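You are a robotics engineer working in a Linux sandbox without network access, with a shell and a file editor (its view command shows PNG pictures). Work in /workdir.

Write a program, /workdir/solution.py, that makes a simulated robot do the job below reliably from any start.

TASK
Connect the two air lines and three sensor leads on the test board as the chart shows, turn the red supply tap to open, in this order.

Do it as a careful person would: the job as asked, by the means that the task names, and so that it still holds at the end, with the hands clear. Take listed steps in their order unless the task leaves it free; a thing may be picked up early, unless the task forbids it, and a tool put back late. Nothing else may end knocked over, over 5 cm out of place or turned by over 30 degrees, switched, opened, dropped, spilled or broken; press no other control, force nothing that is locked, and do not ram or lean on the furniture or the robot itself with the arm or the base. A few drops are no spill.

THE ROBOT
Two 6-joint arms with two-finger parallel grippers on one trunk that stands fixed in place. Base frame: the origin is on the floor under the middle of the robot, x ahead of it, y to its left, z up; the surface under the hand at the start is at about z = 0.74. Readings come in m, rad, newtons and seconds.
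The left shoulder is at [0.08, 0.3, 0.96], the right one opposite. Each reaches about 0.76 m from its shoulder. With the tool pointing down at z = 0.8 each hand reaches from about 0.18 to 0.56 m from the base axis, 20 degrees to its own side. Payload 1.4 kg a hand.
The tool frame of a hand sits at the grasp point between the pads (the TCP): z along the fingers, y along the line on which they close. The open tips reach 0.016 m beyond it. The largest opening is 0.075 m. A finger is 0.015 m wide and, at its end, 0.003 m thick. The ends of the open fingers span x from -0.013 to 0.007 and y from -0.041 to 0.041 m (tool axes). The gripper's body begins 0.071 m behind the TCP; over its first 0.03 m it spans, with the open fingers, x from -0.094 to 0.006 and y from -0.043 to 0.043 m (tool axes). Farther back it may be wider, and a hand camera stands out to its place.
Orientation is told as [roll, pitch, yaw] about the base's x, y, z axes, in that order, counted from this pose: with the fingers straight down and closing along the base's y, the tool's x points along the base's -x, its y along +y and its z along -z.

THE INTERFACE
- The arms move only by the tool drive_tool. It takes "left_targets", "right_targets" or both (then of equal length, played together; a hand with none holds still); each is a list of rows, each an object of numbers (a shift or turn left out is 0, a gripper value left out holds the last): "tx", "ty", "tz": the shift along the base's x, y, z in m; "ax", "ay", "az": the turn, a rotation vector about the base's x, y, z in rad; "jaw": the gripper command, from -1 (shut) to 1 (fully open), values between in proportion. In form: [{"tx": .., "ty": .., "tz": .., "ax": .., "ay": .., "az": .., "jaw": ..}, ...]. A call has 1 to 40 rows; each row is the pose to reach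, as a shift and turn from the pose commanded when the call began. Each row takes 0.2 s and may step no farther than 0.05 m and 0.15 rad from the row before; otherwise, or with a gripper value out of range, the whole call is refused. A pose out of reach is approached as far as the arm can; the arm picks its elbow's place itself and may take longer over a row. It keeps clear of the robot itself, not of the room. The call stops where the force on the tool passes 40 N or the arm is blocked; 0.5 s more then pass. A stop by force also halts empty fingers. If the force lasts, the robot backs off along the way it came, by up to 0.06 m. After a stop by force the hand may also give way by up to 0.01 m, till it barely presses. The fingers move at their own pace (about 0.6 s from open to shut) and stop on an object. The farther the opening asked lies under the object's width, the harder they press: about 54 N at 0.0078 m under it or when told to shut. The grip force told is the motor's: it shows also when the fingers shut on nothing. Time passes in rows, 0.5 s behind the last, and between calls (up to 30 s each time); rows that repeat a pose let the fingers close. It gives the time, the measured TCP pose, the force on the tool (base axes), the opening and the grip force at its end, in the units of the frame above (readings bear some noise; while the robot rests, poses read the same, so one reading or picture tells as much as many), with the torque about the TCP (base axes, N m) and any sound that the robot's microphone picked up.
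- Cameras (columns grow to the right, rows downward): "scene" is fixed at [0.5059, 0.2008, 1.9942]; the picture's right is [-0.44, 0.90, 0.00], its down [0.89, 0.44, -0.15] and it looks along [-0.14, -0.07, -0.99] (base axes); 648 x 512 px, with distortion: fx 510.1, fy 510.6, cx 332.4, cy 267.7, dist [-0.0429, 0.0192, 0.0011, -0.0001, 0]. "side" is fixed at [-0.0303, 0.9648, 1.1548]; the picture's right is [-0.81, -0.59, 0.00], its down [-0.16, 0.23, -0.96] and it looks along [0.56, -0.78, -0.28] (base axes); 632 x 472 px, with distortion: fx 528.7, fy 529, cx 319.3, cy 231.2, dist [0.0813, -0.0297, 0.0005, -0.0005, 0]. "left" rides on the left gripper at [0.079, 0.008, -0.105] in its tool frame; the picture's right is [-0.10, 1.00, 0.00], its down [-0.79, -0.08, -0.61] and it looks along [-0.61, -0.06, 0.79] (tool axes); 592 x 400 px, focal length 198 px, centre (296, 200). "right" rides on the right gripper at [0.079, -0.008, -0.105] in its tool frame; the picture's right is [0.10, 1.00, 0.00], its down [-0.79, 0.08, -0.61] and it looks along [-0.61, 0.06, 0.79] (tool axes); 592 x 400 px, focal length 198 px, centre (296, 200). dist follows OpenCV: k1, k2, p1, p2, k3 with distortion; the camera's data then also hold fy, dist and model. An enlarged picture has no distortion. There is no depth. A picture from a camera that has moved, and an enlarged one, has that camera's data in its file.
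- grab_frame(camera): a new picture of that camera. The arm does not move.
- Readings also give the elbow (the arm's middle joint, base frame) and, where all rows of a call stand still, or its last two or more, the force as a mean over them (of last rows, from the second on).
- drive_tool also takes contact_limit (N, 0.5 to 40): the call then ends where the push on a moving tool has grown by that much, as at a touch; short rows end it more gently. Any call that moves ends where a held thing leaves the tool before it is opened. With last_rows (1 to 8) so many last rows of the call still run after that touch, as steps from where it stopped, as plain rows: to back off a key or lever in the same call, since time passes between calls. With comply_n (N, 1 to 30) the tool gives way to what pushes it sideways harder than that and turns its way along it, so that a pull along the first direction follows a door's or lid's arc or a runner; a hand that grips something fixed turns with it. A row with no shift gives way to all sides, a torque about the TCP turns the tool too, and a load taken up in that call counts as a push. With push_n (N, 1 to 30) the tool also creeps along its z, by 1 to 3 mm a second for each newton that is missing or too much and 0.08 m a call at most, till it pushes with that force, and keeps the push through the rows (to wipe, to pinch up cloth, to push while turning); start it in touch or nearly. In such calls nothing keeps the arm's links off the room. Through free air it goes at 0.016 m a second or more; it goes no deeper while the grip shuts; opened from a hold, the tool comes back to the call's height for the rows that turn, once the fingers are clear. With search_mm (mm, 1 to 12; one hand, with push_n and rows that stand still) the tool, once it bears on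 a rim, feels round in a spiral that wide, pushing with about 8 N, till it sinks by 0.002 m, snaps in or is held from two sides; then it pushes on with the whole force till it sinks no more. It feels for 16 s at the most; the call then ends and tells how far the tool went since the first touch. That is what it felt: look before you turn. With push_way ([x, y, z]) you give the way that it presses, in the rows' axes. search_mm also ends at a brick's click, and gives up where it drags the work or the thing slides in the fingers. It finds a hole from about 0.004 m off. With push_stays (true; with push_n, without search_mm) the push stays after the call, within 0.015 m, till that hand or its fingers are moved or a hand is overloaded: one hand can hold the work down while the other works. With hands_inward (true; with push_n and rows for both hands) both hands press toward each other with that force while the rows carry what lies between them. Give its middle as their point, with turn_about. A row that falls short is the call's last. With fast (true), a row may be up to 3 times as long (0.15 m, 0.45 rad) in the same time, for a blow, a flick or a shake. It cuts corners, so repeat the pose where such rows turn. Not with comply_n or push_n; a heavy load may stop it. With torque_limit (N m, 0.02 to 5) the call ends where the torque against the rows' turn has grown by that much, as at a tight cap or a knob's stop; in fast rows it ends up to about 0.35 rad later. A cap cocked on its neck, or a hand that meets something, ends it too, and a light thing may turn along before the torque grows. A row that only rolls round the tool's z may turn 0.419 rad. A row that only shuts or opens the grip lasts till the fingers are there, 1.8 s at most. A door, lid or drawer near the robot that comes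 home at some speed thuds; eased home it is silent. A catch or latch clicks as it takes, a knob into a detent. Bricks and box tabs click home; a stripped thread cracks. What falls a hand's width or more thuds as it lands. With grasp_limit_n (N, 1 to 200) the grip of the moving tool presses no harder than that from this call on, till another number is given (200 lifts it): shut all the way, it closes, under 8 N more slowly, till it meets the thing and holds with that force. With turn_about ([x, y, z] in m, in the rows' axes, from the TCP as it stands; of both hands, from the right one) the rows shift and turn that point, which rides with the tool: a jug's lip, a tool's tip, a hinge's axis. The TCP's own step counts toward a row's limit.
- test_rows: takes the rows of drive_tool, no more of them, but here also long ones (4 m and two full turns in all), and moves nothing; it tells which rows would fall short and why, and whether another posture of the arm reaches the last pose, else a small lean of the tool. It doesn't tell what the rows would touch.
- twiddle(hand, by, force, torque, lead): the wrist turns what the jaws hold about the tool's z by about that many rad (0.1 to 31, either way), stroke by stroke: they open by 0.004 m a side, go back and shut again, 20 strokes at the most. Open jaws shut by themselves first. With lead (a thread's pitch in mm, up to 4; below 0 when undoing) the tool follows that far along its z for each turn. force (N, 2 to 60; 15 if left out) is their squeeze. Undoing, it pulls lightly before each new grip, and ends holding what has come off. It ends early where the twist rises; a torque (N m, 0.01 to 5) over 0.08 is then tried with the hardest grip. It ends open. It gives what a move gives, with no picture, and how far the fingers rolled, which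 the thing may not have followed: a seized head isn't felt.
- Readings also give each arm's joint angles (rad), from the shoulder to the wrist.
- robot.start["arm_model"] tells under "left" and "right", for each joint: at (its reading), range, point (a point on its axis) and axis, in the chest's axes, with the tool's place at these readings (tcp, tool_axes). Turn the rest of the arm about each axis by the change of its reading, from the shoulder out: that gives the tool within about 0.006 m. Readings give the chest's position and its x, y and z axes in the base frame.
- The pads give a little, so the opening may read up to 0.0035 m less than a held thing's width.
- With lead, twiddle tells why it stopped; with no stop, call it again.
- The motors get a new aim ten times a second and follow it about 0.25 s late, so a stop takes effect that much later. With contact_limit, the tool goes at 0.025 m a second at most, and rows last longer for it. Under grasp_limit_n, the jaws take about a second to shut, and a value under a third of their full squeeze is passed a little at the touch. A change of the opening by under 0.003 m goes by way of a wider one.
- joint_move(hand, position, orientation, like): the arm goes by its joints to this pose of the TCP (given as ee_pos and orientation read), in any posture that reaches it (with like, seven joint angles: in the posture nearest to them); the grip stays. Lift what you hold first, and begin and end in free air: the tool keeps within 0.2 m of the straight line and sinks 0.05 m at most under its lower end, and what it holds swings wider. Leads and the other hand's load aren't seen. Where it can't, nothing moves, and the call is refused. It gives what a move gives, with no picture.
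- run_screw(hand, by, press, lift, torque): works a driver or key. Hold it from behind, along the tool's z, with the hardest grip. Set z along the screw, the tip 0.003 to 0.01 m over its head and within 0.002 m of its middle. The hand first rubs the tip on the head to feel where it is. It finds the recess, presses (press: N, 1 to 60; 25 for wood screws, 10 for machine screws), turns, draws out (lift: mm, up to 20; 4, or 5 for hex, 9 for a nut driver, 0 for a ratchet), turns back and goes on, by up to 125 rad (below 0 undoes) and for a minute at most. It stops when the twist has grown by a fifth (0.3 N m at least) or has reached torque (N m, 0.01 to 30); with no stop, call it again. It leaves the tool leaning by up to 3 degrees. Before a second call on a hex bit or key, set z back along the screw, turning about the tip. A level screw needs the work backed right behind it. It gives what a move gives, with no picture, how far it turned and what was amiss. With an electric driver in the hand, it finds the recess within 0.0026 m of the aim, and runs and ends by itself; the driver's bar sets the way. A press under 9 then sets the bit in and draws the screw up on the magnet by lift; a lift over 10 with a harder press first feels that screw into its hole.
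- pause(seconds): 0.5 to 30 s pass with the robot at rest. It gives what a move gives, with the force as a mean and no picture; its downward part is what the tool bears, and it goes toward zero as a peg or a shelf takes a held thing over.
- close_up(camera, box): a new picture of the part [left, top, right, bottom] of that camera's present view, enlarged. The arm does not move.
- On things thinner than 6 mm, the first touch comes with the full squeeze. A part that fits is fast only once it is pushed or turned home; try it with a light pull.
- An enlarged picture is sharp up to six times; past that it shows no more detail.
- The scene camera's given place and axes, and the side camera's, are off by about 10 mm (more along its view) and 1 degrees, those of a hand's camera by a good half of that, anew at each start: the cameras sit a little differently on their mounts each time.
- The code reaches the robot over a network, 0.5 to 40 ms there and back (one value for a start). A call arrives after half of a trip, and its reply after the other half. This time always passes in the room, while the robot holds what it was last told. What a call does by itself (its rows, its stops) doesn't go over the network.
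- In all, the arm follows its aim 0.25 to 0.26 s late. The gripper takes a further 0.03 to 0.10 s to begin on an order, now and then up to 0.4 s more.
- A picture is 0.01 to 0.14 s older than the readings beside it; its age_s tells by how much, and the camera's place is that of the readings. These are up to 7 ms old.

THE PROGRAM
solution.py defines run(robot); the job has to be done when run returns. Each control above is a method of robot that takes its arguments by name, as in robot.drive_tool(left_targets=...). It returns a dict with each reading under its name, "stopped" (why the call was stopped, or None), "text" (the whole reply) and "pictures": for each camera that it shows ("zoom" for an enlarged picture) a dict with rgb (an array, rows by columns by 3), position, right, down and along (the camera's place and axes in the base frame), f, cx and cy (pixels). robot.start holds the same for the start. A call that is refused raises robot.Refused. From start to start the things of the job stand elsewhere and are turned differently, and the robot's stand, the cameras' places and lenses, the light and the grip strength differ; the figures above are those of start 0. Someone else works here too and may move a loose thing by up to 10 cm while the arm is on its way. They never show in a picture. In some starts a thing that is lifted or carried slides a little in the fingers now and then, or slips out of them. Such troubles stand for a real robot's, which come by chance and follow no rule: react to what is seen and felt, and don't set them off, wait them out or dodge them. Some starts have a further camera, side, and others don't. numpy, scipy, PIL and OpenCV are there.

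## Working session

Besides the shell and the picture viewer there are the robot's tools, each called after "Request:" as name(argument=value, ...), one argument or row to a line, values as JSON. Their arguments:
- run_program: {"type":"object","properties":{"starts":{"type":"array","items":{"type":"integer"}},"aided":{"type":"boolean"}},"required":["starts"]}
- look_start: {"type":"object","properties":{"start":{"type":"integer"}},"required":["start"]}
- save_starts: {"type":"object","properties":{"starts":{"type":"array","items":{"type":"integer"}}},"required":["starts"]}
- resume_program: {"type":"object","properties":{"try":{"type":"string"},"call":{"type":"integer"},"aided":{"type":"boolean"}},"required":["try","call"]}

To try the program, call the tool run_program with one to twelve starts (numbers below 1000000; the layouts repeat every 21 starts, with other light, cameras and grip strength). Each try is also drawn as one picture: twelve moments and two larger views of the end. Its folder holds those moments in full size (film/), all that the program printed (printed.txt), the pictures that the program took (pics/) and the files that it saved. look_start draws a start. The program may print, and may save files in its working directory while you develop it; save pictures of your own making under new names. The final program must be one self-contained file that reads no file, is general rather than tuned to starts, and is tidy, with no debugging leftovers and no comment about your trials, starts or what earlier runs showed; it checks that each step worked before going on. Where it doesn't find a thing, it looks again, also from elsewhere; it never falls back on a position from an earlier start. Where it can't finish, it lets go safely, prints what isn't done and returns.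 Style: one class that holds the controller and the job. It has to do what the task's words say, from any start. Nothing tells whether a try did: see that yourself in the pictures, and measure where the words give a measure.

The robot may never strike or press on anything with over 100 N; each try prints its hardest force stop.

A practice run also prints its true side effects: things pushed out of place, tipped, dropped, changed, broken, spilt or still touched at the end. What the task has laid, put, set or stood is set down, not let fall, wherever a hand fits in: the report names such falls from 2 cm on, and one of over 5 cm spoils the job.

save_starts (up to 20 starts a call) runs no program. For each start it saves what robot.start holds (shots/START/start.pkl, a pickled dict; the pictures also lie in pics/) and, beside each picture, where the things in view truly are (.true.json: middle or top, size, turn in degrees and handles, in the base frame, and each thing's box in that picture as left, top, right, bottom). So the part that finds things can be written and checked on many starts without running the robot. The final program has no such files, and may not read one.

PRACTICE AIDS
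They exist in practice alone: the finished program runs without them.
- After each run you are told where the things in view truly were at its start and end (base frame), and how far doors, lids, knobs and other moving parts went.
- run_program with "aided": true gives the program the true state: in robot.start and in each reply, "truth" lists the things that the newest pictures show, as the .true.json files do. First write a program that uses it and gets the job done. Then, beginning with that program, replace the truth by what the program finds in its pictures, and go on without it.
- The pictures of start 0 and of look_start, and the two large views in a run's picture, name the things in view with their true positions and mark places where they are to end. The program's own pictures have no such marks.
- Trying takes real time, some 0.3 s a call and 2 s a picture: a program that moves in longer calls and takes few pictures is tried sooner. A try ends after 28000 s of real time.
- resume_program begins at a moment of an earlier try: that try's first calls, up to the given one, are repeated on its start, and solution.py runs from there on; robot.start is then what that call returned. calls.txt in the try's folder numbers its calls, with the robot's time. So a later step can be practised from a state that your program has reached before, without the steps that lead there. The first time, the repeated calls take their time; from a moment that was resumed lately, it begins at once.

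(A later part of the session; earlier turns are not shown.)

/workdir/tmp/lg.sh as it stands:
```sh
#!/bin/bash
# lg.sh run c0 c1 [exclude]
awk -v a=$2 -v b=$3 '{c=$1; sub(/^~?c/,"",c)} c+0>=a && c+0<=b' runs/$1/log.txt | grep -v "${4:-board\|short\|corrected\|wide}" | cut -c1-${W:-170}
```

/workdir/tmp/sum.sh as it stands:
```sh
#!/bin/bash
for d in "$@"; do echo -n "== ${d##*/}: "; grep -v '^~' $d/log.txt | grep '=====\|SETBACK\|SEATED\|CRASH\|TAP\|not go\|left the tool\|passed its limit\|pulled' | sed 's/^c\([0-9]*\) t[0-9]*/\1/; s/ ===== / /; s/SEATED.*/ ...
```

View /workdir/tmp/a.png

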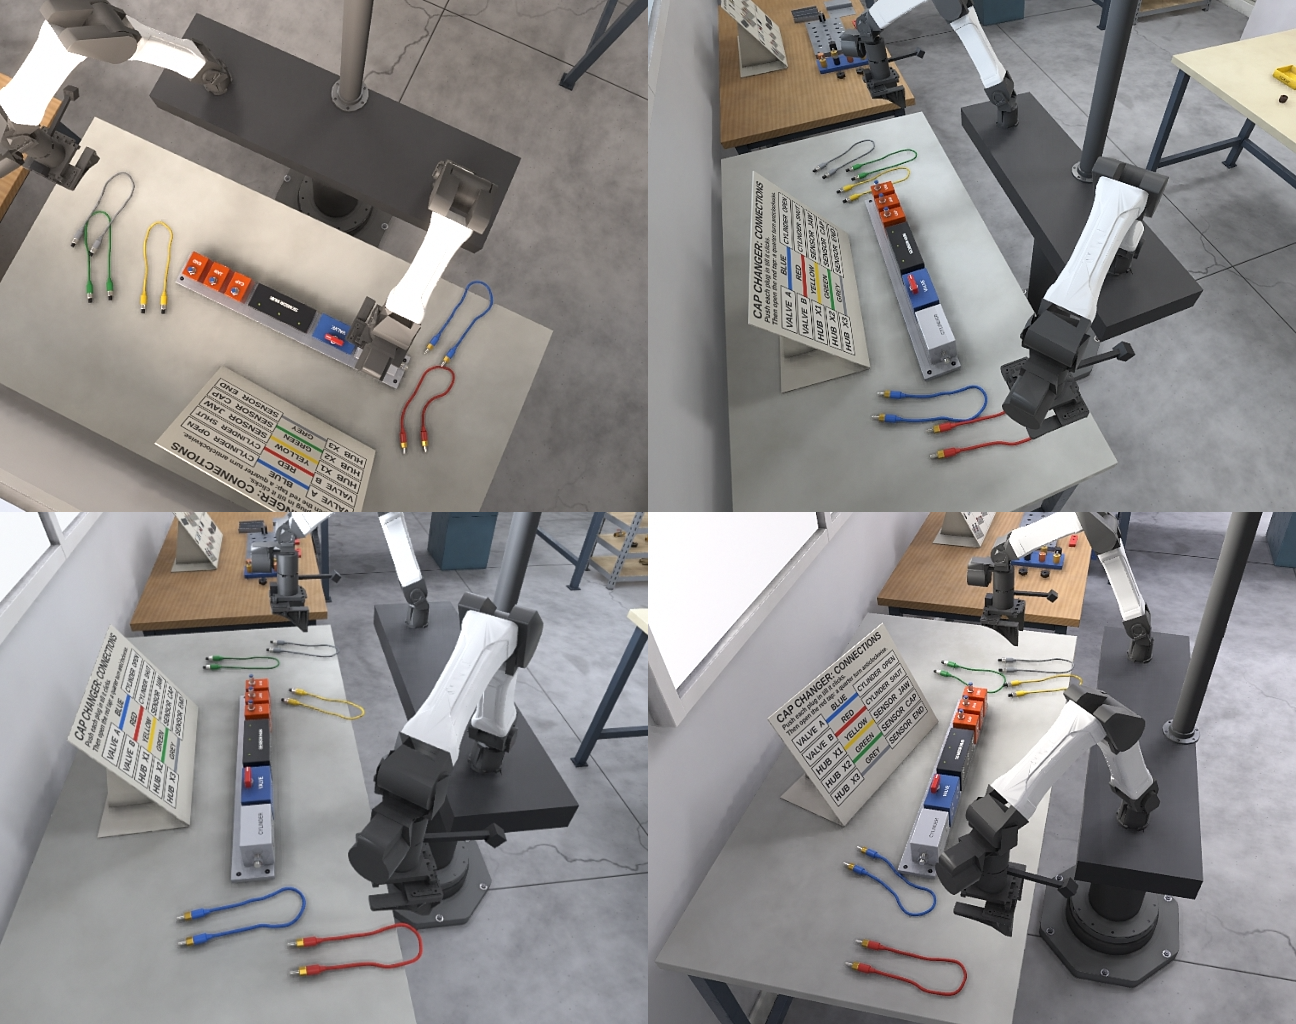

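Request:
run_program(
  starts=[51,55,60,57,59,42,43,44,45,47,49,50],
  aided=true,
)

```text
start 51: the program ran to its end; ended at 820 s after 513 calls; force stops 0; side effects: none; picture: runs/033_start51/film.png
truly, at the start (base frame, m): blue air line middle [0.512, 0.491, 0.744]; blue air plug middle [0.626, 0.463, 0.747], turned -105.0 degrees; blue air plug middle [0.613, 0.415, 0.747], turned -105.0 degrees; red air line middle [0.419, 0.665, 0.744]; red air plug middle [0.541, 0.683, 0.747], turned -93.0 degrees; red air plug middle [0.538, 0.633, 0.747], turned -93.0 degrees; yellow sensor lead middle [0.283, -0.281, 0.743]; yellow sensor plug middle [0.378, -0.206, 0.747], turned -64.0 degrees; yellow sensor plug middle [0.4, -0.251, 0.747], turned -64.0 degrees; green sensor lead middle [0.493, -0.259, 0.743]; green sensor plug middle [0.61, -0.259, 0.747], turned -103.0 degrees; green sensor plug middle [0.599, -0.308, 0.747], turned -103.0 degrees; grey sensor lead middle [0.314, -0.365, 0.743]; grey sensor plug middle [0.424, -0.314, 0.747], turned -77.0 degrees; grey sensor plug middle [0.435, -0.363, 0.747], turned -77.0 degrees; red supply tap middle [0.494, 0.265, 0.834], turned to 0.0 degrees (shut 0.0, open 90.0)
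truly, at the end (base frame, m): blue air line middle [0.32, 0.339, 0.763]; blue air plug middle [0.436, 0.349, 0.782], turned -90.0 degrees; blue air plug middle [0.436, 0.291, 0.782], turned -90.0 degrees; red air line middle [0.32, 0.321, 0.767]; red air plug middle [0.436, 0.401, 0.782], turned -90.0 degrees; red air plug middle [0.436, 0.239, 0.782], turned -90.0 degrees; yellow sensor lead middle [0.351, 0.066, 0.763]; yellow sensor plug middle [0.433, -0.045, 0.781], turned -91.0 degrees; yellow sensor plug middle [0.433, 0.175, 0.783], turned -89.0 degrees; green sensor lead middle [0.337, 0.072, 0.768]; green sensor plug middle [0.433, 0.01, 0.782], turned -90.0 degrees; green sensor plug middle [0.433, 0.125, 0.782], turned -90.0 degrees; grey sensor lead middle [0.343, -0.011, 0.762]; grey sensor plug middle [0.433, -0.101, 0.782], turned -92.0 degrees; grey sensor plug middle [0.433, 0.074, 0.782], turned -90.0 degrees; red supply tap middle [0.494, 0.265, 0.834], turned to 90.0 degrees (shut 0.0, open 90.0)
truly, parts that move: red supply tap turns from 0 (shut) to 90 (open) degrees: 0 at the start, 0 to 90 on the way, 90 at the end

start 55: the program ran to its end; ended at 796 s after 484 calls; force stops 0; side effects: none; picture: runs/033_start55/film.png
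truly, at the start (base frame, m): blue air line middle [0.527, 0.521, 0.744]; blue air plug middle [0.643, 0.566, 0.747], turned -81.0 degrees; blue air plug middle [0.651, 0.516, 0.747], turned -81.0 degrees; red air line middle [0.332, 0.611, 0.744]; red air plug middle [0.452, 0.64, 0.747], turned -88.0 degrees; red air plug middle [0.453, 0.59, 0.747], turned -88.0 degrees; yellow sensor lead middle [0.329, -0.076, 0.743]; yellow sensor plug middle [0.446, -0.109, 0.747], turned -118.0 degrees; yellow sensor plug middle [0.423, -0.153, 0.747], turned -118.0 degrees; green sensor lead middle [0.555, -0.329, 0.743]; green sensor plug middle [0.675, -0.314, 0.747], turned -94.0 degrees; green sensor plug middle [0.671, -0.363, 0.747], turned -94.0 degrees; grey sensor lead middle [0.362, -0.383, 0.743]; grey sensor plug middle [0.483, -0.388, 0.747], turned -105.0 degrees; grey sensor plug middle [0.47, -0.436, 0.747], turned -105.0 degrees; red supply tap middle [0.544, 0.265, 0.834], turned to 0.0 degrees (shut 0.0, open 90.0)
truly, at the end (base frame, m): blue air line middle [0.367, 0.319, 0.764]; blue air plug middle [0.486, 0.349, 0.782], turned -90.0 degrees; blue air plug middle [0.486, 0.291, 0.782], turned -89.0 degrees; red air line middle [0.371, 0.32, 0.762]; red air plug middle [0.486, 0.401, 0.782], turned -90.0 degrees; red air plug middle [0.486, 0.239, 0.782], turned -90.0 degrees; yellow sensor lead middle [0.402, 0.066, 0.763]; yellow sensor plug middle [0.483, -0.046, 0.782], turned -91.0 degrees; yellow sensor plug middle [0.483, 0.176, 0.782], turned -90.0 degrees; green sensor lead middle [0.38, 0.068, 0.763]; green sensor plug middle [0.483, 0.01, 0.782], turned -90.0 degrees; green sensor plug middle [0.483, 0.125, 0.782], turned -91.0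 degrees; grey sensor lead middle [0.392, -0.012, 0.761]; grey sensor plug middle [0.483, -0.102, 0.781], turned -91.0 degrees; grey sensor plug middle [0.483, 0.074, 0.782], turned -89.0 degrees; red supply tap middle [0.544, 0.265, 0.834], turned to 90.0 degrees (shut 0.0, open 90.0)
truly, parts that move: red supply tap turns from 0 (shut) to 90 (open) degrees: 0 at the start, 0 to 90 on the way, 90 at the end

start 60: the program ran to its end; ended at 811 s after 520 calls; force stops 0; side effects: none; picture: runs/033_start60/film.png
truly, at the start (base frame, m): blue air line middle [0.555, 0.428, 0.744]; blue air plug middle [0.649, 0.415, 0.747], turned -77.0 degrees; blue air plug middle [0.66, 0.366, 0.747], turned -78.0 degrees; red air line middle [0.514, 0.588, 0.744]; red air plug middle [0.634, 0.617, 0.747], turned -88.0 degrees; red air plug middle [0.636, 0.567, 0.747], turned -88.0 degrees; yellow sensor lead middle [0.427, -0.252, 0.743]; yellow sensor plug middle [0.547, -0.239, 0.747], turned -96.0 degrees; yellow sensor plug middle [0.543, -0.288, 0.747], turned -96.0 degrees; green sensor lead middle [0.331, -0.442, 0.743]; green sensor plug middle [0.412, -0.351, 0.747], turned -53.0 degrees; green sensor plug middle [0.442, -0.391, 0.747], turned -53.0 degrees; grey sensor lead middle [0.536, -0.448, 0.743]; grey sensor plug middle [0.63, -0.371, 0.747], turned -63.0 degrees; grey sensor plug middle [0.653, -0.416, 0.747], turned -63.0 degrees; red supply tap middle [0.544, 0.215, 0.834], turned to 0.0 degrees (shut 0.0, open 90.0)
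truly, at the end (base frame, m): blue air line middle [0.394, 0.325, 0.774]; blue air plug middle [0.486, 0.299, 0.782], turned -90.0 degrees; blue air plug middle [0.486, 0.241, 0.782], turned -90.0 degrees; red air line middle [0.371, 0.271, 0.762]; red air plug middle [0.486, 0.351, 0.782], turned -90.0 degrees; red air plug middle [0.485, 0.189, 0.782], turned -91.0 degrees; yellow sensor lead middle [0.401, 0.015, 0.763]; yellow sensor plug middle [0.483, -0.096, 0.782], turned -91.0 degrees; yellow sensor plug middle [0.483, 0.125, 0.782], turned -88.0 degrees; green sensor lead middle [0.378, 0.015, 0.763]; green sensor plug middle [0.483, -0.04, 0.781], turned -91.0 degrees; green sensor plug middle [0.483, 0.073, 0.782], turned -86.0 degrees; grey sensor lead middle [0.391, -0.063, 0.764]; grey sensor plug middle [0.483, -0.152, 0.782], turned -91.0 degrees; grey sensor plug middle [0.483, 0.024, 0.783], turned -90.0 degrees; red supply tap middle [0.544, 0.215, 0.834], turned to 90.0 degrees (shut 0.0, open 90.0)
truly, parts that move: red supply tap turns from 0 (shut) to 90 (open) degrees: 0 at the start, 0 to 90 on the way, 90 at the end

start 57: the program ran to its end; ended at 754 s after 460 calls; force stops 0; side effects: none; picture: runs/033_start57/film.png
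truly, at the start (base frame, m): blue air line middle [0.466, 0.483, 0.744]; blue air plug middle [0.565, 0.544, 0.747], turned -58.0 degrees; blue air plug middle [0.591, 0.502, 0.747], turned -58.0 degrees; red air line middle [0.322, 0.673, 0.744]; red air plug middle [0.446, 0.679, 0.747], turned -99.0 degrees; red air plug middle [0.438, 0.63, 0.747], turned -99.0 degrees; yellow sensor lead middle [0.502, -0.101, 0.791]; yellow sensor plug middle [0.605, -0.116, 0.747], turned -114.0 degrees; yellow sensor plug middle [0.584, -0.162, 0.748], turned -115.0 degrees; green sensor lead middle [0.453, -0.199, 0.743]; green sensor plug middle [0.571, -0.227, 0.747], turned -115.0 degrees; green sensor plug middle [0.55, -0.272, 0.747], turned -115.0 degrees; grey sensor lead middle [0.392, -0.334, 0.743]; grey sensor plug middle [0.512, -0.32, 0.747], turned -95.0 degrees; grey sensor plug middle [0.508, -0.37, 0.747], turned -95.0 degrees; red supply tap middle [0.494, 0.265, 0.834], turned to 0.0 degrees (shut 0.0, open 90.0)
truly, at the end (base frame, m): blue air line middle [0.321, 0.344, 0.763]; blue air plug middle [0.436, 0.349, 0.782], turned -90.0 degrees; blue air plug middle [0.436, 0.291, 0.782], turned -90.0 degrees; red air line middle [0.321, 0.32, 0.766]; red air plug middle [0.436, 0.401, 0.782], turned -90.0 degrees; red air plug middle [0.436, 0.239, 0.782], turned -90.0 degrees; yellow sensor lead middle [0.328, 0.067, 0.795]; yellow sensor plug middle [0.433, 0.176, 0.782], turned -89.0 degrees; yellow sensor plug middle [0.433, -0.046, 0.781], turned -91.0 degrees; green sensor lead middle [0.415, 0.136, 0.769]; green sensor plug middle [0.433, 0.011, 0.782], turned -93.0 degrees; green sensor plug middle [0.433, 0.126, 0.782], turned -92.0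 degrees; grey sensor lead middle [0.34, -0.012, 0.764]; grey sensor plug middle [0.433, -0.102, 0.782], turned -90.0 degrees; grey sensor plug middle [0.433, 0.073, 0.782], turned -89.0 degrees; red supply tap middle [0.494, 0.265, 0.834], turned to 90.0 degrees (shut 0.0, open 90.0)
truly, parts that move: red supply tap turns from 0 (shut) to 90 (open) degrees: 0 at the start, 0 to 90 on the way, 90 at the end

start 59: the program ran to its end; ended at 970 s after 602 calls; force stops 0; side effects: none; picture: runs/033_start59/film.png
truly, at the start (base frame, m): blue air line middle [0.248, 0.302, 0.743]; blue air plug middle [0.37, 0.32, 0.747], turned -93.0 degrees; blue air plug middle [0.368, 0.27, 0.747], turned -93.0 degrees; red air line middle [0.262, 0.532, 0.743]; red air plug middle [0.383, 0.553, 0.747], turned -92.0 degrees; red air plug middle [0.382, 0.504, 0.747], turned -92.0 degrees; yellow sensor lead middle [0.282, -0.314, 0.745]; yellow sensor plug middle [0.376, -0.239, 0.747], turned -62.0 degrees; yellow sensor plug middle [0.397, -0.275, 0.747], turned -65.0 degrees; green sensor lead middle [0.303, -0.369, 0.743]; green sensor plug middle [0.421, -0.401, 0.747], turned -116.0 degrees; green sensor plug middle [0.397, -0.445, 0.747], turned -115.0 degrees; grey sensor lead middle [0.421, -0.508, 0.743]; grey sensor plug middle [0.542, -0.511, 0.747], turned -104.0 degrees; grey sensor plug middle [0.531, -0.56, 0.747], turned -104.0 degrees; red supply tap middle [0.494, 0.165, 0.834], turned to 0.0 degrees (shut 0.0, open 90.0)
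truly, at the end (base frame, m): blue air line middle [0.317, 0.217, 0.77]; blue air plug middle [0.436, 0.191, 0.782], turned 90.0 degrees; blue air plug middle [0.436, 0.249, 0.782], turned 90.0 degrees; red air line middle [0.327, 0.239, 0.764]; red air plug middle [0.436, 0.301, 0.782], turned -90.0 degrees; red air plug middle [0.436, 0.14, 0.782], turned -91.0 degrees; yellow sensor lead middle [0.353, -0.033, 0.765]; yellow sensor plug middle [0.433, -0.146, 0.781], turned -91.0 degrees; yellow sensor plug middle [0.433, 0.076, 0.782], turned -91.0 degrees; green sensor lead middle [0.328, -0.038, 0.765]; green sensor plug middle [0.433, -0.09, 0.782], turned -91.0 degrees; green sensor plug middle [0.433, 0.025, 0.782], turned -90.0 degrees; grey sensor lead middle [0.341, -0.111, 0.765]; grey sensor plug middle [0.433, -0.202, 0.781], turned -91.0 degrees; grey sensor plug middle [0.433, -0.026, 0.782], turned -90.0 degrees; red supply tap middle [0.494, 0.165, 0.834], turned to 90.0 degrees (shut 0.0, open 90.0)
truly, parts that move: red supply tap turns from 0 (shut) to 90 (open) degrees: 0 at the start, 0 to 90 on the way, 90 at the end

start 42: the program ran to its end; ended at 760 s after 448 calls; force stops 0; side effects: none; picture: runs/033_start42/film.png
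truly, at the start (base frame, m): blue air line middle [0.287, 0.486, 0.744]; blue air plug middle [0.411, 0.485, 0.747], turned -102.0 degrees; blue air plug middle [0.4, 0.436, 0.747], turned -102.0 degrees; red air line middle [0.515, 0.476, 0.744]; red air plug middle [0.614, 0.511, 0.747], turned -60.0 degrees; red air plug middle [0.639, 0.468, 0.747], turned -60.0 degrees; yellow sensor lead middle [0.495, -0.273, 0.743]; yellow sensor plug middle [0.592, -0.201, 0.747], turned -66.0 degrees; yellow sensor plug middle [0.613, -0.246, 0.747], turned -66.0 degrees; green sensor lead middle [0.533, -0.421, 0.743]; green sensor plug middle [0.621, -0.338, 0.747], turned -58.0 degrees; green sensor plug middle [0.647, -0.38, 0.747], turned -58.0 degrees; grey sensor lead middle [0.423, -0.444, 0.744]; grey sensor plug middle [0.542, -0.422, 0.748], turned -93.0 degrees; grey sensor plug middle [0.541, -0.476, 0.748], turned -91.0 degrees; red supply tap middle [0.494, 0.215, 0.834], turned to 0.0 degrees (shut 0.0, open 90.0)
truly, at the end (base frame, m): blue air line middle [0.317, 0.271, 0.764]; blue air plug middle [0.436, 0.299, 0.782], turned -90.0 degrees; blue air plug middle [0.436, 0.241, 0.782], turned -90.0 degrees; red air line middle [0.325, 0.288, 0.762]; red air plug middle [0.436, 0.351, 0.782], turned -90.0 degrees; red air plug middle [0.436, 0.189, 0.782], turned -90.0 degrees; yellow sensor lead middle [0.351, 0.016, 0.766]; yellow sensor plug middle [0.433, -0.096, 0.782], turned -91.0 degrees; yellow sensor plug middle [0.433, 0.126, 0.782], turned -90.0 degrees; green sensor lead middle [0.328, 0.01, 0.767]; green sensor plug middle [0.433, -0.04, 0.782], turned -90.0 degrees; green sensor plug middle [0.433, 0.075, 0.782], turned -90.0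 degrees; grey sensor lead middle [0.342, -0.061, 0.763]; grey sensor plug middle [0.433, -0.152, 0.782], turned -91.0 degrees; grey sensor plug middle [0.433, 0.024, 0.782], turned -90.0 degrees; red supply tap middle [0.494, 0.215, 0.834], turned to 90.0 degrees (shut 0.0, open 90.0)
truly, parts that move: red supply tap turns from 0 (shut) to 90 (open) degrees: 0 at the start, 0 to 90 on the way, 90 at the end

start 43: the program ran to its end; ended at 1034 s after 656 calls; force stops 1, the hardest at 40 N; side effects: none; picture: runs/033_start43/film.png
truly, at the start (base frame, m): blue air line middle [0.431, 0.422, 0.745]; blue air plug middle [0.549, 0.446, 0.747], turned -92.0 degrees; red air line middle [0.38, 0.481, 0.746]; red air plug middle [0.49, 0.544, 0.747], turned -69.0 degrees; red air plug middle [0.493, 0.509, 0.747], turned -63.0 degrees; yellow sensor lead middle [0.342, -0.362, 0.743]; yellow sensor plug middle [0.446, -0.299, 0.747], turned -71.0 degrees; yellow sensor plug middle [0.462, -0.346, 0.747], turned -71.0 degrees; green sensor lead middle [0.501, -0.439, 0.743]; green sensor plug middle [0.594, -0.361, 0.747], turned -62.0 degrees; green sensor plug middle [0.618, -0.405, 0.747], turned -62.0 degrees; grey sensor lead middle [0.294, -0.512, 0.743]; grey sensor plug middle [0.414, -0.491, 0.747], turned -92.0 degrees; grey sensor plug middle [0.412, -0.541, 0.747], turned -92.0 degrees; red supply tap middle [0.494, 0.165, 0.834], turned to 0.0 degrees (shut 0.0, open 90.0); connection chart middle [0.7, -0.048, 0.873], turned -85.0 degrees
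truly, at the end (base frame, m): blue air line middle [0.317, 0.219, 0.762]; blue air plug middle [0.436, 0.249, 0.782], turned -90.0 degrees; blue air plug middle [0.436, 0.191, 0.782], turned -90.0 degrees; red air line middle [0.337, 0.219, 0.775]; red air plug middle [0.436, 0.3, 0.782], turned 91.0 degrees; red air plug middle [0.436, 0.139, 0.782], turned 89.0 degrees; yellow sensor lead middle [0.352, -0.032, 0.764]; yellow sensor plug middle [0.433, -0.145, 0.781], turned -91.0 degrees; yellow sensor plug middle [0.433, 0.076, 0.782], turned -90.0 degrees; green sensor lead middle [0.329, -0.04, 0.764]; green sensor plug middle [0.433, -0.09, 0.782], turned -90.0 degrees; green sensor plug middle [0.433, 0.025, 0.782], turned -90.0 degrees; grey sensor lead middle [0.341, -0.112, 0.767]; grey sensor plug middle [0.433, -0.202, 0.782], turned -90.0 degrees; grey sensor plug middle [0.433, -0.026, 0.782], turned -90.0 degrees; red supply tap middle [0.494, 0.165, 0.834], turned to 90.0 degrees (shut 0.0, open 90.0)
truly, parts that move: red supply tap turns from 0 (shut) to 90 (open) degrees: 0 at the start, 0 to 90 on the way, 90 at the end

start 44: the program ran to its end; ended at 774 s after 461 calls; force stops 0; side effects: none; picture: runs/033_start44/film.png
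truly, at the start (base frame, m): blue air line middle [0.419, 0.386, 0.744]; blue air plug middle [0.525, 0.45, 0.747], turned -71.0 degrees; blue air plug middle [0.542, 0.403, 0.747], turned -71.0 degrees; red air line middle [0.331, 0.501, 0.744]; red air plug middle [0.426, 0.581, 0.747], turned -62.0 degrees; red air plug middle [0.449, 0.536, 0.747], turned -62.0 degrees; yellow sensor lead middle [0.403, -0.359, 0.743]; yellow sensor plug middle [0.503, -0.289, 0.747], turned -67.0 degrees; yellow sensor plug middle [0.523, -0.335, 0.747], turned -67.0 degrees; green sensor lead middle [0.479, -0.44, 0.743]; green sensor plug middle [0.575, -0.403, 0.747], turned -56.0 degrees; green sensor plug middle [0.603, -0.445, 0.747], turned -56.0 degrees; grey sensor lead middle [0.314, -0.491, 0.743]; grey sensor plug middle [0.432, -0.464, 0.747], turned -89.0 degrees; grey sensor plug middle [0.433, -0.513, 0.747], turned -89.0 degrees; red supply tap middle [0.494, 0.165, 0.834], turned to 0.0 degrees (shut 0.0, open 90.0)
truly, at the end (base frame, m): blue air line middle [0.317, 0.219, 0.764]; blue air plug middle [0.436, 0.249, 0.782], turned -90.0 degrees; blue air plug middle [0.436, 0.191, 0.782], turned -90.0 degrees; red air line middle [0.322, 0.22, 0.762]; red air plug middle [0.436, 0.301, 0.782], turned -90.0 degrees; red air plug middle [0.436, 0.139, 0.782], turned -90.0 degrees; yellow sensor lead middle [0.351, -0.034, 0.766]; yellow sensor plug middle [0.433, -0.146, 0.782], turned -91.0 degrees; yellow sensor plug middle [0.433, 0.076, 0.782], turned -90.0 degrees; green sensor lead middle [0.332, -0.041, 0.765]; green sensor plug middle [0.433, -0.09, 0.782], turned -90.0 degrees; green sensor plug middle [0.433, 0.025, 0.782], turned -90.0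 degrees; grey sensor lead middle [0.341, -0.112, 0.764]; grey sensor plug middle [0.433, -0.202, 0.782], turned -91.0 degrees; grey sensor plug middle [0.433, -0.026, 0.781], turned -90.0 degrees; red supply tap middle [0.494, 0.165, 0.834], turned to 90.0 degrees (shut 0.0, open 90.0)
truly, parts that move: red supply tap turns from 0 (shut) to 90 (open) degrees: 0 at the start, 0 to 90 on the way, 90 at the end

start 45: the program ran to its end; ended at 853 s after 500 calls; force stops 0; side effects: none; picture: runs/033_start45/film.png
truly, at the start (base frame, m): blue air line middle [0.423, 0.47, 0.744]; blue air plug middle [0.545, 0.498, 0.747], turned -91.0 degrees; blue air plug middle [0.544, 0.448, 0.747], turned -91.0 degrees; red air line middle [0.299, 0.541, 0.744]; red air plug middle [0.421, 0.562, 0.747], turned -92.0 degrees; red air plug middle [0.419, 0.512, 0.747], turned -92.0 degrees; yellow sensor lead middle [0.264, -0.282, 0.743]; yellow sensor plug middle [0.381, -0.252, 0.747], turned -87.0 degrees; yellow sensor plug middle [0.384, -0.301, 0.747], turned -87.0 degrees; green sensor lead middle [0.401, -0.367, 0.743]; green sensor plug middle [0.511, -0.312, 0.747], turned -73.0 degrees; green sensor plug middle [0.521, -0.361, 0.747], turned -73.0 degrees; grey sensor lead middle [0.422, -0.503, 0.746]; grey sensor plug middle [0.54, -0.472, 0.747], turned 107.0 degrees; grey sensor plug middle [0.53, -0.523, 0.748], turned 72.0 degrees; red supply tap middle [0.494, 0.215, 0.834], turned to 0.0 degrees (shut 0.0, open 90.0)
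truly, at the end (base frame, m): blue air line middle [0.317, 0.267, 0.764]; blue air plug middle [0.436, 0.299, 0.782], turned -90.0 degrees; blue air plug middle [0.436, 0.241, 0.782], turned -90.0 degrees; red air line middle [0.321, 0.271, 0.762]; red air plug middle [0.436, 0.351, 0.782], turned -90.0 degrees; red air plug middle [0.436, 0.189, 0.782], turned -91.0 degrees; yellow sensor lead middle [0.349, 0.016, 0.765]; yellow sensor plug middle [0.433, -0.096, 0.782], turned -91.0 degrees; yellow sensor plug middle [0.433, 0.126, 0.782], turned -89.0 degrees; green sensor lead middle [0.329, 0.01, 0.764]; green sensor plug middle [0.433, -0.04, 0.782], turned -91.0 degrees; green sensor plug middle [0.433, 0.075, 0.782], turned -89.0 degrees; grey sensor lead middle [0.356, -0.056, 0.77]; grey sensor plug middle [0.433, -0.152, 0.782], turned 89.0 degrees; grey sensor plug middle [0.433, 0.024, 0.782], turned 90.0 degrees; red supply tap middle [0.494, 0.215, 0.834], turned to 90.0 degrees (shut 0.0, open 90.0)
truly, parts that move: red supply tap turns from 0 (shut) to 90 (open) degrees: 0 at the start, 0 to 90 on the way, 90 at the end

start 47: the program ran to its end; ended at 976 s after 640 calls; force stops 0; side effects: none; picture: runs/033_start47/film.png
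truly, at the start (base frame, m): blue air line middle [0.455, 0.544, 0.744]; blue air plug middle [0.577, 0.531, 0.747], turned -108.0 degrees; blue air plug middle [0.564, 0.483, 0.747], turned -108.0 degrees; red air line middle [0.39, 0.589, 0.746]; red air plug middle [0.505, 0.635, 0.747], turned -79.0 degrees; red air plug middle [0.514, 0.577, 0.748], turned -85.0 degrees; yellow sensor lead middle [0.445, -0.195, 0.743]; yellow sensor plug middle [0.567, -0.184, 0.747], turned -97.0 degrees; yellow sensor plug middle [0.561, -0.233, 0.747], turned -97.0 degrees; green sensor lead middle [0.358, -0.279, 0.743]; green sensor plug middle [0.479, -0.291, 0.747], turned -107.0 degrees; green sensor plug middle [0.464, -0.339, 0.747], turned -107.0 degrees; grey sensor lead middle [0.531, -0.37, 0.743]; grey sensor plug middle [0.651, -0.334, 0.747], turned -98.0 degrees; grey sensor plug middle [0.644, -0.384, 0.747], turned -98.0 degrees; red supply tap middle [0.544, 0.265, 0.834], turned to 0.0 degrees (shut 0.0, open 90.0)
truly, at the end (base frame, m): blue air line middle [0.367, 0.315, 0.766]; blue air plug middle [0.486, 0.349, 0.782], turned -90.0 degrees; blue air plug middle [0.486, 0.291, 0.782], turned -90.0 degrees; red air line middle [0.371, 0.319, 0.763]; red air plug middle [0.486, 0.401, 0.782], turned -90.0 degrees; red air plug middle [0.486, 0.239, 0.782], turned -90.0 degrees; yellow sensor lead middle [0.401, 0.065, 0.761]; yellow sensor plug middle [0.483, -0.046, 0.782], turned -91.0 degrees; yellow sensor plug middle [0.483, 0.175, 0.781], turned -84.0 degrees; green sensor lead middle [0.38, 0.069, 0.762]; green sensor plug middle [0.483, 0.01, 0.782], turned -91.0 degrees; green sensor plug middle [0.483, 0.125, 0.782], turned -91.0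 degrees; grey sensor lead middle [0.392, -0.008, 0.764]; grey sensor plug middle [0.483, -0.102, 0.782], turned -90.0 degrees; grey sensor plug middle [0.483, 0.074, 0.782], turned -89.0 degrees; red supply tap middle [0.544, 0.265, 0.834], turned to 90.0 degrees (shut 0.0, open 90.0)
truly, parts that move: red supply tap turns from 0 (shut) to 90 (open) degrees: 0 at the start, 0 to 90 on the way, 90 at the end

start 49: the program ran to its end; ended at 764 s after 455 calls; force stops 0; side effects: none; picture: runs/033_start49/film.png
truly, at the start (base frame, m): blue air line middle [0.507, 0.421, 0.744]; blue air plug middle [0.632, 0.402, 0.747], turned -117.0 degrees; blue air plug middle [0.609, 0.357, 0.747], turned -117.0 degrees; red air line middle [0.42, 0.506, 0.744]; red air plug middle [0.543, 0.512, 0.747], turned -99.0 degrees; red air plug middle [0.535, 0.462, 0.747], turned -99.0 degrees; yellow sensor lead middle [0.458, -0.325, 0.743]; yellow sensor plug middle [0.569, -0.276, 0.747], turned -78.0 degrees; yellow sensor plug middle [0.579, -0.325, 0.747], turned -78.0 degrees; green sensor lead middle [0.413, -0.41, 0.743]; green sensor plug middle [0.526, -0.366, 0.747], turned -80.0 degrees; green sensor plug middle [0.534, -0.415, 0.747], turned -80.0 degrees; grey sensor lead middle [0.519, -0.497, 0.743]; grey sensor plug middle [0.611, -0.418, 0.747], turned -61.0 degrees; grey sensor plug middle [0.635, -0.462, 0.747], turned -61.0 degrees; red supply tap middle [0.494, 0.165, 0.834], turned to 0.0 degrees (shut 0.0, open 90.0)
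truly, at the end (base frame, m): blue air line middle [0.318, 0.207, 0.764]; blue air plug middle [0.436, 0.249, 0.782], turned -90.0 degrees; blue air plug middle [0.436, 0.191, 0.782], turned -90.0 degrees; red air line middle [0.321, 0.219, 0.762]; red air plug middle [0.436, 0.301, 0.782], turned -89.0 degrees; red air plug middle [0.436, 0.139, 0.782], turned -90.0 degrees; yellow sensor lead middle [0.353, -0.033, 0.764]; yellow sensor plug middle [0.433, -0.146, 0.781], turned -91.0 degrees; yellow sensor plug middle [0.433, 0.076, 0.782], turned -90.0 degrees; green sensor lead middle [0.329, -0.039, 0.763]; green sensor plug middle [0.433, -0.09, 0.782], turned -91.0 degrees; green sensor plug middle [0.433, 0.025, 0.782], turned -90.0 degrees; grey sensor lead middle [0.342, -0.112, 0.765]; grey sensor plug middle [0.433, -0.202, 0.782], turned -90.0 degrees; grey sensor plug middle [0.433, -0.026, 0.782], turned -90.0 degrees; red supply tap middle [0.494, 0.165, 0.834], turned to 90.0 degrees (shut 0.0, open 90.0)
truly, parts that move: red supply tap turns from 0 (shut) to 90 (open) degrees: 0 at the start, 0 to 90 on the way, 90 at the end

start 50: the program ran to its end; ended at 789 s after 489 calls; force stops 0; side effects: none; picture: runs/033_start50/film.png
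truly, at the start (base frame, m): blue air line middle [0.54, 0.387, 0.745]; blue air plug middle [0.648, 0.378, 0.747], turned -88.0 degrees; blue air plug middle [0.65, 0.328, 0.747], turned -88.0 degrees; red air line middle [0.553, 0.469, 0.744]; red air plug middle [0.664, 0.522, 0.747], turned -76.0 degrees; red air plug middle [0.676, 0.473, 0.747], turned -76.0 degrees; yellow sensor lead middle [0.325, -0.303, 0.743]; yellow sensor plug middle [0.431, -0.244, 0.747], turned -73.0 degrees; yellow sensor plug middle [0.446, -0.292, 0.747], turned -73.0 degrees; green sensor lead middle [0.359, -0.418, 0.743]; green sensor plug middle [0.471, -0.372, 0.747], turned -79.0 degrees; green sensor plug middle [0.48, -0.421, 0.747], turned -79.0 degrees; grey sensor lead middle [0.527, -0.598, 0.743]; grey sensor plug middle [0.605, -0.505, 0.747], turned -52.0 degrees; grey sensor plug middle [0.636, -0.545, 0.747], turned -52.0 degrees; red supply tap middle [0.544, 0.165, 0.834], turned to 0.0 degrees (shut 0.0, open 90.0)
truly, at the end (base frame, m): blue air line middle [0.378, 0.255, 0.769]; blue air plug middle [0.486, 0.249, 0.782], turned -90.0 degrees; blue air plug middle [0.486, 0.191, 0.782], turned -90.0 degrees; red air line middle [0.371, 0.22, 0.762]; red air plug middle [0.486, 0.301, 0.782], turned -90.0 degrees; red air plug middle [0.486, 0.139, 0.782], turned -90.0 degrees; yellow sensor lead middle [0.397, -0.035, 0.766]; yellow sensor plug middle [0.483, -0.146, 0.781], turned -91.0 degrees; yellow sensor plug middle [0.483, 0.075, 0.781], turned -88.0 degrees; green sensor lead middle [0.38, -0.039, 0.762]; green sensor plug middle [0.483, -0.09, 0.782], turned -90.0 degrees; green sensor plug middle [0.483, 0.025, 0.782], turned -90.0 degrees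; grey sensor lead middle [0.392, -0.111, 0.765]; grey sensor plug middle [0.483, -0.202, 0.782], turned -91.0 degrees; grey sensor plug middle [0.483, -0.026, 0.783], turned -90.0 degrees; red supply tap middle [0.544, 0.165, 0.834], turned to 90.0 degrees (shut 0.0, open 90.0)
truly, parts that move: red supply tap turns from 0 (shut) to 90 (open) degrees: 0 at the start, 0 to 90 on the way, 90 at the end
```

```bash
cd /workdir && tmp/sum.sh runs/033_start*
```

```text
== 033_start42: 33 A [389 443] -11 [0.05 0.00]  H;68 OPEN [338 402] 55 ;95 B [634 463] 30  H;128 SHUT [354 373] 77 ;167 |;200 JAW [581 -214] 24  H;229 X1 [381 -339] -49 ;258 END [527 -433] 3 [0.00 0.02]  H;288 X3 [345 -363] -54 ;333 CAP [618 -380] 16 [0.00 0.42]  H;367 X2 [366 -256] -47 ;418 |;448 TAP True; presses: 1 1 1 1 1 1 1 1 1 1
== 033_start43: 35 A [557 395] -2  H;68 OPEN [343 348] 55 ;103 B [513 500] 57  H;145 SHUT [341 264] 83 [0.00 0.04] ;177 SETBACK the red plug does not go home in this grip;179 (left hand): the force on the tool passed its limit at 40 N (the readings are from after the stop));189 SHUT [383 284] 57 ;232 |;266 JAW [443 -306] 19  H;313 X1 [345 -340] -50 ;356 CAP [592 -371] 29  H;456 pulled 28.3 [4.8 -2.7 2.4]  ((430 -89 778 -1) (395 -300 748 -44));457 pulled 42.3 [6.0 -3.5 3.2]  ((430 -89 777 -1) (395 -300 748 -44));458 pulled 54.3 [50.7 0.2 3.6]  ((381 -93 776 0) (395 -300 748 -44));458 SETBACK the green plug does not go home in this grip;476 CAP [338 -105 758] 31  H;510 X2 [410 -280] -31 ;537 END [409 -494] -3  H;578 X3 [347 -387] -46 ;626 |;656 TAP True; presses: 1 1 1 1 1 1 1 3 1 1 1 1
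== 033_start44: 35 B [433 531] 28  H;65 SHUT [320 332] 64 ;71 (left hand): the held thing left the tool);72 SETBACK the fingers do not hold the red lead;80 SHUT [333 323] 61 [0.00 0.14] ;117 A [524 399] 19 [0.05 0.00]  H;144 OPEN [319 354] 58 ;190 |;224 JAW [501 -294] 23  H;257 X1 [366 -356] -51 ;289 CAP [573 -411] 35  H;317 X2 [351 -254] -25 ;344 END [426 -464] 1  H;386 X3 [373 -408] -48 ;431 |;461 TAP True; presses: 1 0 1 1 1 1 1 1 1 1 1
== 033_start45: 35 B [398 523 750] -1 [0.00 0.41]  H;48 SETBACK the red plug sits badly in the fingers;69 B [383 199] 0  H;101 SHUT [340 361] 53 ;135 OPEN [527 509] -1 [0.72 0.02] inward H;180 A [325 147] -60 inward;219 |;255 JAW [351 -256] 2  H;300 X1 [352 -338] -52 [0.20 0.40] ;331 CAP [482 -323] 16  H;362 X2 [337 -221] -42 ;389 END [507 -502] 8 [0.00 0.13]  H;423 X3 [376 -228] -42 ;470 |;500 TAP True; presses: 0 1 1 1 1 1 1 1 1 1 1
== 033_start47: 30 B [496 584] 4 [0.00 0.40]  H;71 SHUT [378 398] 56 [0.00 0.01] ;104 A [547 496] -17 [0.50 0.06]  H;265 SETBACK the blue plug did not latch in A;277 A [409 335] 6  H;307 OPEN [386 440] 48 [0.00 0.01] ;343 |;377 JAW [547 -183] -6  H;424 X1 [388 -255 752] -70 [0.14 0.03] ;464 CAP [457 -288] -14  H;498 X2 [400 -211] -52 ;529 END [629 -339] -4  H;556 X3 [396 -343] -67 ;610 |;640 TAP True; presses: 1 1 7 1 1 1 1 1 1 1 1
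== 033_start49: 35 B [516 469] -8 [0.00 0.41]  H;63 SHUT [324 300] 57 ;90 A [591 368] -26 [0.21 0.00]  H;117 OPEN [315 343] 50 ;166 |;199 JAW [550 -286] 12  H;230 X1 [342 -357] -58 ;262 CAP [505 -374] 6  H;296 X2 [363 -338] -54 ;338 END [591 -432] 30  H;377 X3 [354 -415] -50 ;425 |;455 TAP True; presses: 1 1 1 1 1 1 1 1 1 1
== 033_start50: 36 B [664 476 750] 14  H;73 SHUT [373 308] 61 ;108 OPEN [638 392] 6 [0.00 0.02] inward H;147 A [379 129 750] -33 inward;187 |;218 JAW [407 -248] 16  H;254 X1 [400 -368 759] -62 [0.00 0.34] ;294 CAP [448 -401] -2 [0.00 0.28]  H;322 X2 [409 -330] -55 ;356 END [606 -543 752] 25 [0.00 0.60]  H;414 X3 [398 -404] -46 ;459 |;489 TAP True; presses: 1 1 1 1 1 1 1 1 2 1
== 033_start51: 35 A [595 424] -14 [0.26 0.00]  H;62 OPEN [331 459] 65 ;100 B [519 637 751] -2  H;134 SHUT [327 429 750] 52 ;184 |;222 JAW [361 -214] 26  H;253 X1 [350 -252] -48 ;336 END [403 -322] 13  H;370 X3 [328 -278] -47 ;406 CAP [585 -259] -12  H;438 X2 [387 -207] -48 ;483 |;513 TAP True; presses: 1 1 1 1 1 2 1 1 1 1
== 033_start55: 34 B [440 594] 2  H;64 SHUT [382 397] 58 ;98 OPEN [631 567] 9 [0.54 0.28] inward H;103 SETBACK the blue plug is not where it was;116 A [639 518] 10 [0.39 0.00]  H;149 OPEN [375 442] 57 [0.00 0.01] ;194 |;230 JAW [456 -102] -27  H;264 X1 [452 -270] -48 ;296 END [487 -387] -14  H;331 X3 [443 -332] -52 ;359 CAP [682 -315] -3  H;388 X2 [429 -212] -49 ;442 |;471 SETBACK the tap is not to be seen;476 SETBACK the tap is not to be seen;481 SETBACK the tap is not to be seen;484 TAP False; presses: 1 1 0 1 1 1 1 1 1 1 1
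== 033_start57: 35 A [598 497] 32  H;70 OPEN [348 453] 67 ;97 B [437 638] -8  H;135 SHUT [345 427] 51 ;171 |;206 CAP [565 -225] -25  H;241 X2 [370 -216] -51 ;273 END [501 -352] -18 [0.00 0.31]  H;304 X3 [375 -348] -55 ;336 JAW [583 -178] -25 [0.64 0.00] inward H;373 X1 [333 26] 59 [0.00 0.12] inward;430 |;460 TAP True; presses: 1 1 1 1 1 1 1 1 1 1
== 033_start59: 30 B [353 501] -2  H;58 SHUT [312 330] 57 [0.00 0.28] ;85 A [334 266] -3 [0.17 0.00]  H;93 SETBACK the fingers do not get round the blue plug;101 A [335 263] -3 [0.29 0.00]  H;109 SETBACK the fingers do not get round the blue plug;124 TUG blue [296 264] 1 rest 40 clutter 0.304 [0.00 0.00 0.00] ((371 320 748 -3) (368 268 748 -3));144 OPEN [366 331] -18 [0.00 0.11] inward H;199 A [296 79] -55 inward;238 |;269 JAW [363 -253] 27  H;300 X1 [326 -359 751] -58 [0.13 0.00] ;366 pulled 30.2 [6.3 -3.2 2.4]  ((433 -146 781 -1) (432 77 784 -6));367 pulled 44.2 [8.1 -4.3 3.4]  ((433 -146 781 -1) (431 77 784 -6));368 pulled 56.2 [53.3 1.9 5.9]  ((433 -146 781 -1) (382 71 780 -6));368 SETBACK the yellow plug does not go home in this grip;384 X1 [387 20] 42 ;432 CAP [402 -406] -25  H;466 X2 [362 -328] -53 ;491 END [524 -516] -13  H;521 X3 [343 -441] -59 ;572 |;602 TAP True; presses: 1 1 0 0 0 1 1 1 2 1 1 1 1 1
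== 033_start60: 35 B [630 576] 2  H;65 SHUT [376 361] 62 ;103 OPEN [646 419] 13 [0.50 0.00] inward H;149 A [361 209] -39 [0.35 0.00] inward;185 |;231 JAW [527 -254] -7  H;260 X1 [383 -298] -50 ;306 CAP [391 -378] 35  H;343 X2 [402 -282] -52 ;388 END [605 -400] 28  H;420 X3 [412 -363] -43 ;490 |;520 TAP True; presses: 1 1 1 1 1 1 1 1 1 1
```

```bash
cd /workdir && W=190 tmp/lg.sh runs/033_start55 440 490; echo; W=170 tmp/lg.sh runs/033_start43 145 190; echo;  W=170 tmp/lg.sh runs/033_start43 356 470
```

```text
awk: fatal: cannot open file `runs/runs/033_start55/log.txt' for reading: No such file or directory
awk: fatal: cannot open file `runs/runs/033_start43/log.txt' for reading: No such file or directory
awk: fatal: cannot open file `runs/runs/033_start43/log.txt' for reading: No such file or directory
```

```bash
cd /workdir && W=190 tmp/lg.sh 033_start55 440 490; echo; W=170 tmp/lg.sh 033_start43 145 190; echo;  W=170 tmp/lg.sh 033_start43 356 470; ls runs/033_start55/*tap*
```

```text
c440 t739<168> home X1 [0.02 -0.26 -0.27] 0.96 0.909
c442 t746 SEATED (A B CAP END JAW OPEN SHUT X1 X2 X3)
c445 t748<170> home B [-2.0 0.1 -0.1] 1 0.909
c449 t752<172> home A [-0.63 -0.31 -1.48] 0.659 0.864
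c453 t755<174> home OPEN [0.3 0.1 -2.2] 1 0.932
c457 t759<176> home SHUT [0.5 -0.3 -2.3] 1 0.886
c461 t762<178> tap [553 267 834] 0.717 0.765 (((0.544 0.265 0.834) 0))
c463 t767<179> tap [551 270 837] 0.254 0.853 (((0.544 0.265 0.834) 0))
c465 t771 tap width 11.7 [552 276 852]
c466 t776 turned [0.1 0.4 90.7] [-0.04 -0.21 -0.59] [-2.5 1.0 4.3]
c471 t781<181> tap [539 265 829] 90.2 0.235 (((0.544 0.265 0.834) 90))
c471 t781 SETBACK the tap is not to be seen
c476 t786<183> tap [540 265 830] 7.67 0.0588 (((0.544 0.265 0.834) 90))
c476 t786 SETBACK the tap is not to be seen
c481 t790<185> tap [540 264 829] 6.02 0.0882 (((0.544 0.265 0.834) 90))
c481 t790 SETBACK the tap is not to be seen
c484 t796 TAP False

c145 t247<54> sight [341 264 744] 83.7 -1.68 0.793 clutter [0.00 0.04]
c145 t247 ===== red SHUT [341 264 744] 83.7 [0.00 0.04]  drag 
~c147 t249<55> sight [341 261 748] 84.9 -1.9 0.73 clutter [0.00 0.20]
c149 t251<56> grip miss [-1.4 4.9 -1.5] -6.77 0.722 749 [-0.5 1.3 1.7]
c151 t254<57> grip miss [-2.2 2.2 -0.9] -7.01 0.782 749 [0.30 -0.30 0.50]
~c152 t256 hold 13.7
c152 t256 lane 0 1 0.5
c155 t279 carried ((385 296 797 181) (436 139 782 179))
c158 t281<59> held [6.1 -0.4 8.7] 30 was [6.3 -0.0 9.0] 28.7 0.179 0.571 13.6
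c161 t282 tip [-0.86 -0.74 -0.77] [-0.14 -0.17]
c164 t285 tip [0.08 1.49 -0.32] [0.22 0.02]
c167 t288 tip [-1.1 -0.3 -2.9] [-0.05 -0.27]
c170 t291 tip [-2.7 -0.4 -2.1] [-0.07 -0.57]
c172 t294 TEXT (stopped in row 4 (left hand): the arm was blocked)
c173 t294 pressed 20 [6.6 -0.2 3.6] [-0.20 -1.20 -0.70] ((420 301 788 181) (436 139 782 179))
c174 t297 TEXT (stopped in row 7 (left hand): the arm was blocked)
c175 t297 pressed 27 [6.6 -0.1 3.9] [-0.40 -0.20 0.20] ((420 301 789 181) (436 139 782 179))
~c177 t300 pulled 14.8 [10.3 -0.0 0.4]  ((410 301 789 181) (436 139 782 179))
c177 t300 SETBACK the red plug does not go home in this grip
c177 t300 rest [400 320 744] 0
c177 t300 lane 0 2 0.5
c178 t304 carried ((398 322 776 181) (436 139 782 179))
c179 t306 TEXT (stopped in row 6 (left hand): the force on the tool passed its limit at 40 N (the readings are from after the stop))
c187 t317<68> found red [380 289 749] 54.3 0.978  
c187 t317 plans 1 [0.00] ((red 173 [0.00 0.06] (9.6 [28.0 -16.0 0.0]))) truth (((375 303 750 231) (436 139 782 179)))
c189 t322<69> sight [383 284 746] 57.2 -1.86 0.697 clutter [0.00 0.00]
c189 t322 ===== red SHUT [383 284 746] 57.2 [0.00 0.00]  drag 

c356 t569<140> sight [592 -371 743] 29.8 -1.53 1 clutter [0.00 0.00]
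c356 t569 ===== green CAP [592 -371 743] 29.8 [0.00 0.00]  hoist 
~c358 t571<141> sight [591 -373 745] 29.4 -0.931 1 clutter [0.00 0.00]
c360 t573<142> grip miss [1.1 -1.3 2.6] -0.735 0.955 745 [-2.0 0.7 1.8]
c362 t575<143> grip miss [0.25 0.36 -1.14] -0.829 0.954 745 [0.5 0.2 3.0]
~c363 t577 hold 13.2
c363 t577 hoist [413 -410 745] 0
c365 t592 carried ((595 -367 1350 1) (598 -348 923 180))
c365 t592 aloft (((433 -146 781 -1) (433 76 782 0)) ((595 -367 1350 1) (598 -348 923 180)) ((414 -492 748 -4) (412 -541 747 -2)))
c366 t599 carried ((415 -411 1256 -5) (397 -408 830 176))
c369 t617 carried ((394 -91 795 2) (396 -301 748 -41))
c372 t619<145> held [9.2 0.1 8.6] 28.5 was [8.1 0.0 7.9] 28.1 0.126 0.214 13.1
c375 t621 tip [-0.48 -1.03 0.13] [0.11 -0.46]
c378 t624 tip [-1.0 -2.1 -1.4] [0.02 -0.15]
c381 t627 tip [-1.28 -0.75 0.01] [-0.02 0.08]
c384 t630 tip [-0.1 0.8 -1.6] [-0.06 -0.08]
c387 t632 pressed 20 [0.19 0.61 -1.18] [-24.1 -3.1 -1.4] ((423 -90 782 2) (396 -300 748 -43))
c388 t634 TEXT (stopped in row 4 (right hand): the arm was blocked)
c389 t634 pressed 27 [-0.2 0.3 -1.5] [-1.7 0.2 -0.3] ((423 -90 782 2) (396 -300 748 -43))
~c391 t637 pulled 9 [4.2 0.5 1.3]  ((421 -93 780 1) (396 -300 748 -43))
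c393 t638<153> held [11.5 -0.3 10.6] 25.3 was [9.2 0.2 8.7] 28.5 0.441 0.381 13.1
c396 t641 tip [-1.8 -2.0 0.2] [-0.39 -0.56]
c399 t644 tip [-1.7 -0.4 -1.8] [-0.44 -0.78]
c402 t647 tip [-1.7 -2.2 -1.1] [-0.47 -0.79]
c405 t649 tip [-1.6 0.0 -2.9] [-0.36 -0.74]
c407 t651<159> held [11.2 -0.1 11.6] 16.5 was [11.5 -0.3 10.6] 25.3 0.72 0.55 13.1
c410 t654 tip [-1.6 0.6 2.5] [-0.44 -0.68]
c413 t656 tip [-1.23 1.39 -1.00] [-0.34 -0.99]
c416 t660 tip [-1.5 -2.6 0.7] [-0.69 -1.31]
c419 t662 tip [-1.13 -0.22 -0.83] [-0.49 -0.99]
c422 t665 pressed 20 [-0.82 -0.47 -0.72] [-24.7 -2.6 -1.4] ((423 -90 783 -1) (396 -299 748 -46))
c423 t667 TEXT (stopped in row 4 (right hand): the arm was blocked)
c424 t667 pressed 27 [-1.04 -0.79 -1.11] [-2.3 0.9 -0.2] ((423 -90 782 -1) (396 -299 748 -46))
~c426 t670 pulled 9 [5.0 -0.5 3.8]  ((419 -92 778 -1) (396 -299 748 -46))
c428 t672<167> held [10.9 0.0 13.0] 14 was [10.7 0.1 12.5] 16.5 0.719 0.65 13.1
c431 t673 tip [-0.7 -1.7 0.1] [-0.25 0.24]
c434 t676 tip [-0.7 -1.8 -0.6] [-0.13 -0.25]
c437 t679 tip [-0.5 -1.5 -2.1] [-0.39 -0.02]
c440 t682 tip [-0.8 1.8 -0.9] [-0.18 -0.19]
c442 t683<173> held [10.9 0.0 13.0] 13.9 was [10.9 0.0 13.0] 14 0.72 0.7 13.1
c445 t685 tip [-0.5 1.8 -1.7] [0.17 0.19]
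c448 t688 tip [-0.0 -0.5 -2.4] [-0.13 -0.05]
c450 t691 TEXT (stopped in row 4 (right hand): the arm was blocked (hand on something outside))
c451 t691 pressed 20 [6.8 0.1 -3.1] [-1.4 -0.7 3.4] ((430 -90 780 0) (395 -300 748 -44))
c452 t694 TEXT (stopped in row 7 (right hand): the arm was blocked (hand on something outside))
c453 t694 pressed 27 [6.9 0.1 -3.1] [-1.9 -0.3 2.7] ((430 -90 780 1) (395 -300 748 -44))
~c455 t697 pulled 14.3 [2.1 -2.6 1.0]  ((430 -90 779 0) (395 -300 748 -44))
c456 t699 pulled 28.3 [4.8 -2.7 2.4]  ((430 -89 778 -1) (395 -300 748 -44))
c457 t702 pulled 42.3 [6.0 -3.5 3.2]  ((430 -89 777 -1) (395 -300 748 -44))
c458 t705 pulled 54.3 [50.7 0.2 3.6]  ((381 -93 776 0) (395 -300 748 -44))
c458 t705 SETBACK the green plug does not go home in this grip
c458 t705 rest [334 -98 745] 0
c458 t705 lane 0 2 0.5
c459 t709 carried ((344 -101 771 -1) (394 -299 748 -38))
c468 t721<180> found green [385 -283 740] -27.1 1  
c469 t721<181> found grey [408 -493 745] -3.87 0.958  
c469 t721<182> found grey [405 -543 744] -1.58 0.903  
runs/033_start55/d178_tap.jpg
runs/033_start55/d179_tap.jpg
runs/033_start55/d181_tap.jpg
runs/033_start55/d183_tap.jpg
runs/033_start55/d185_tap.jpg
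```

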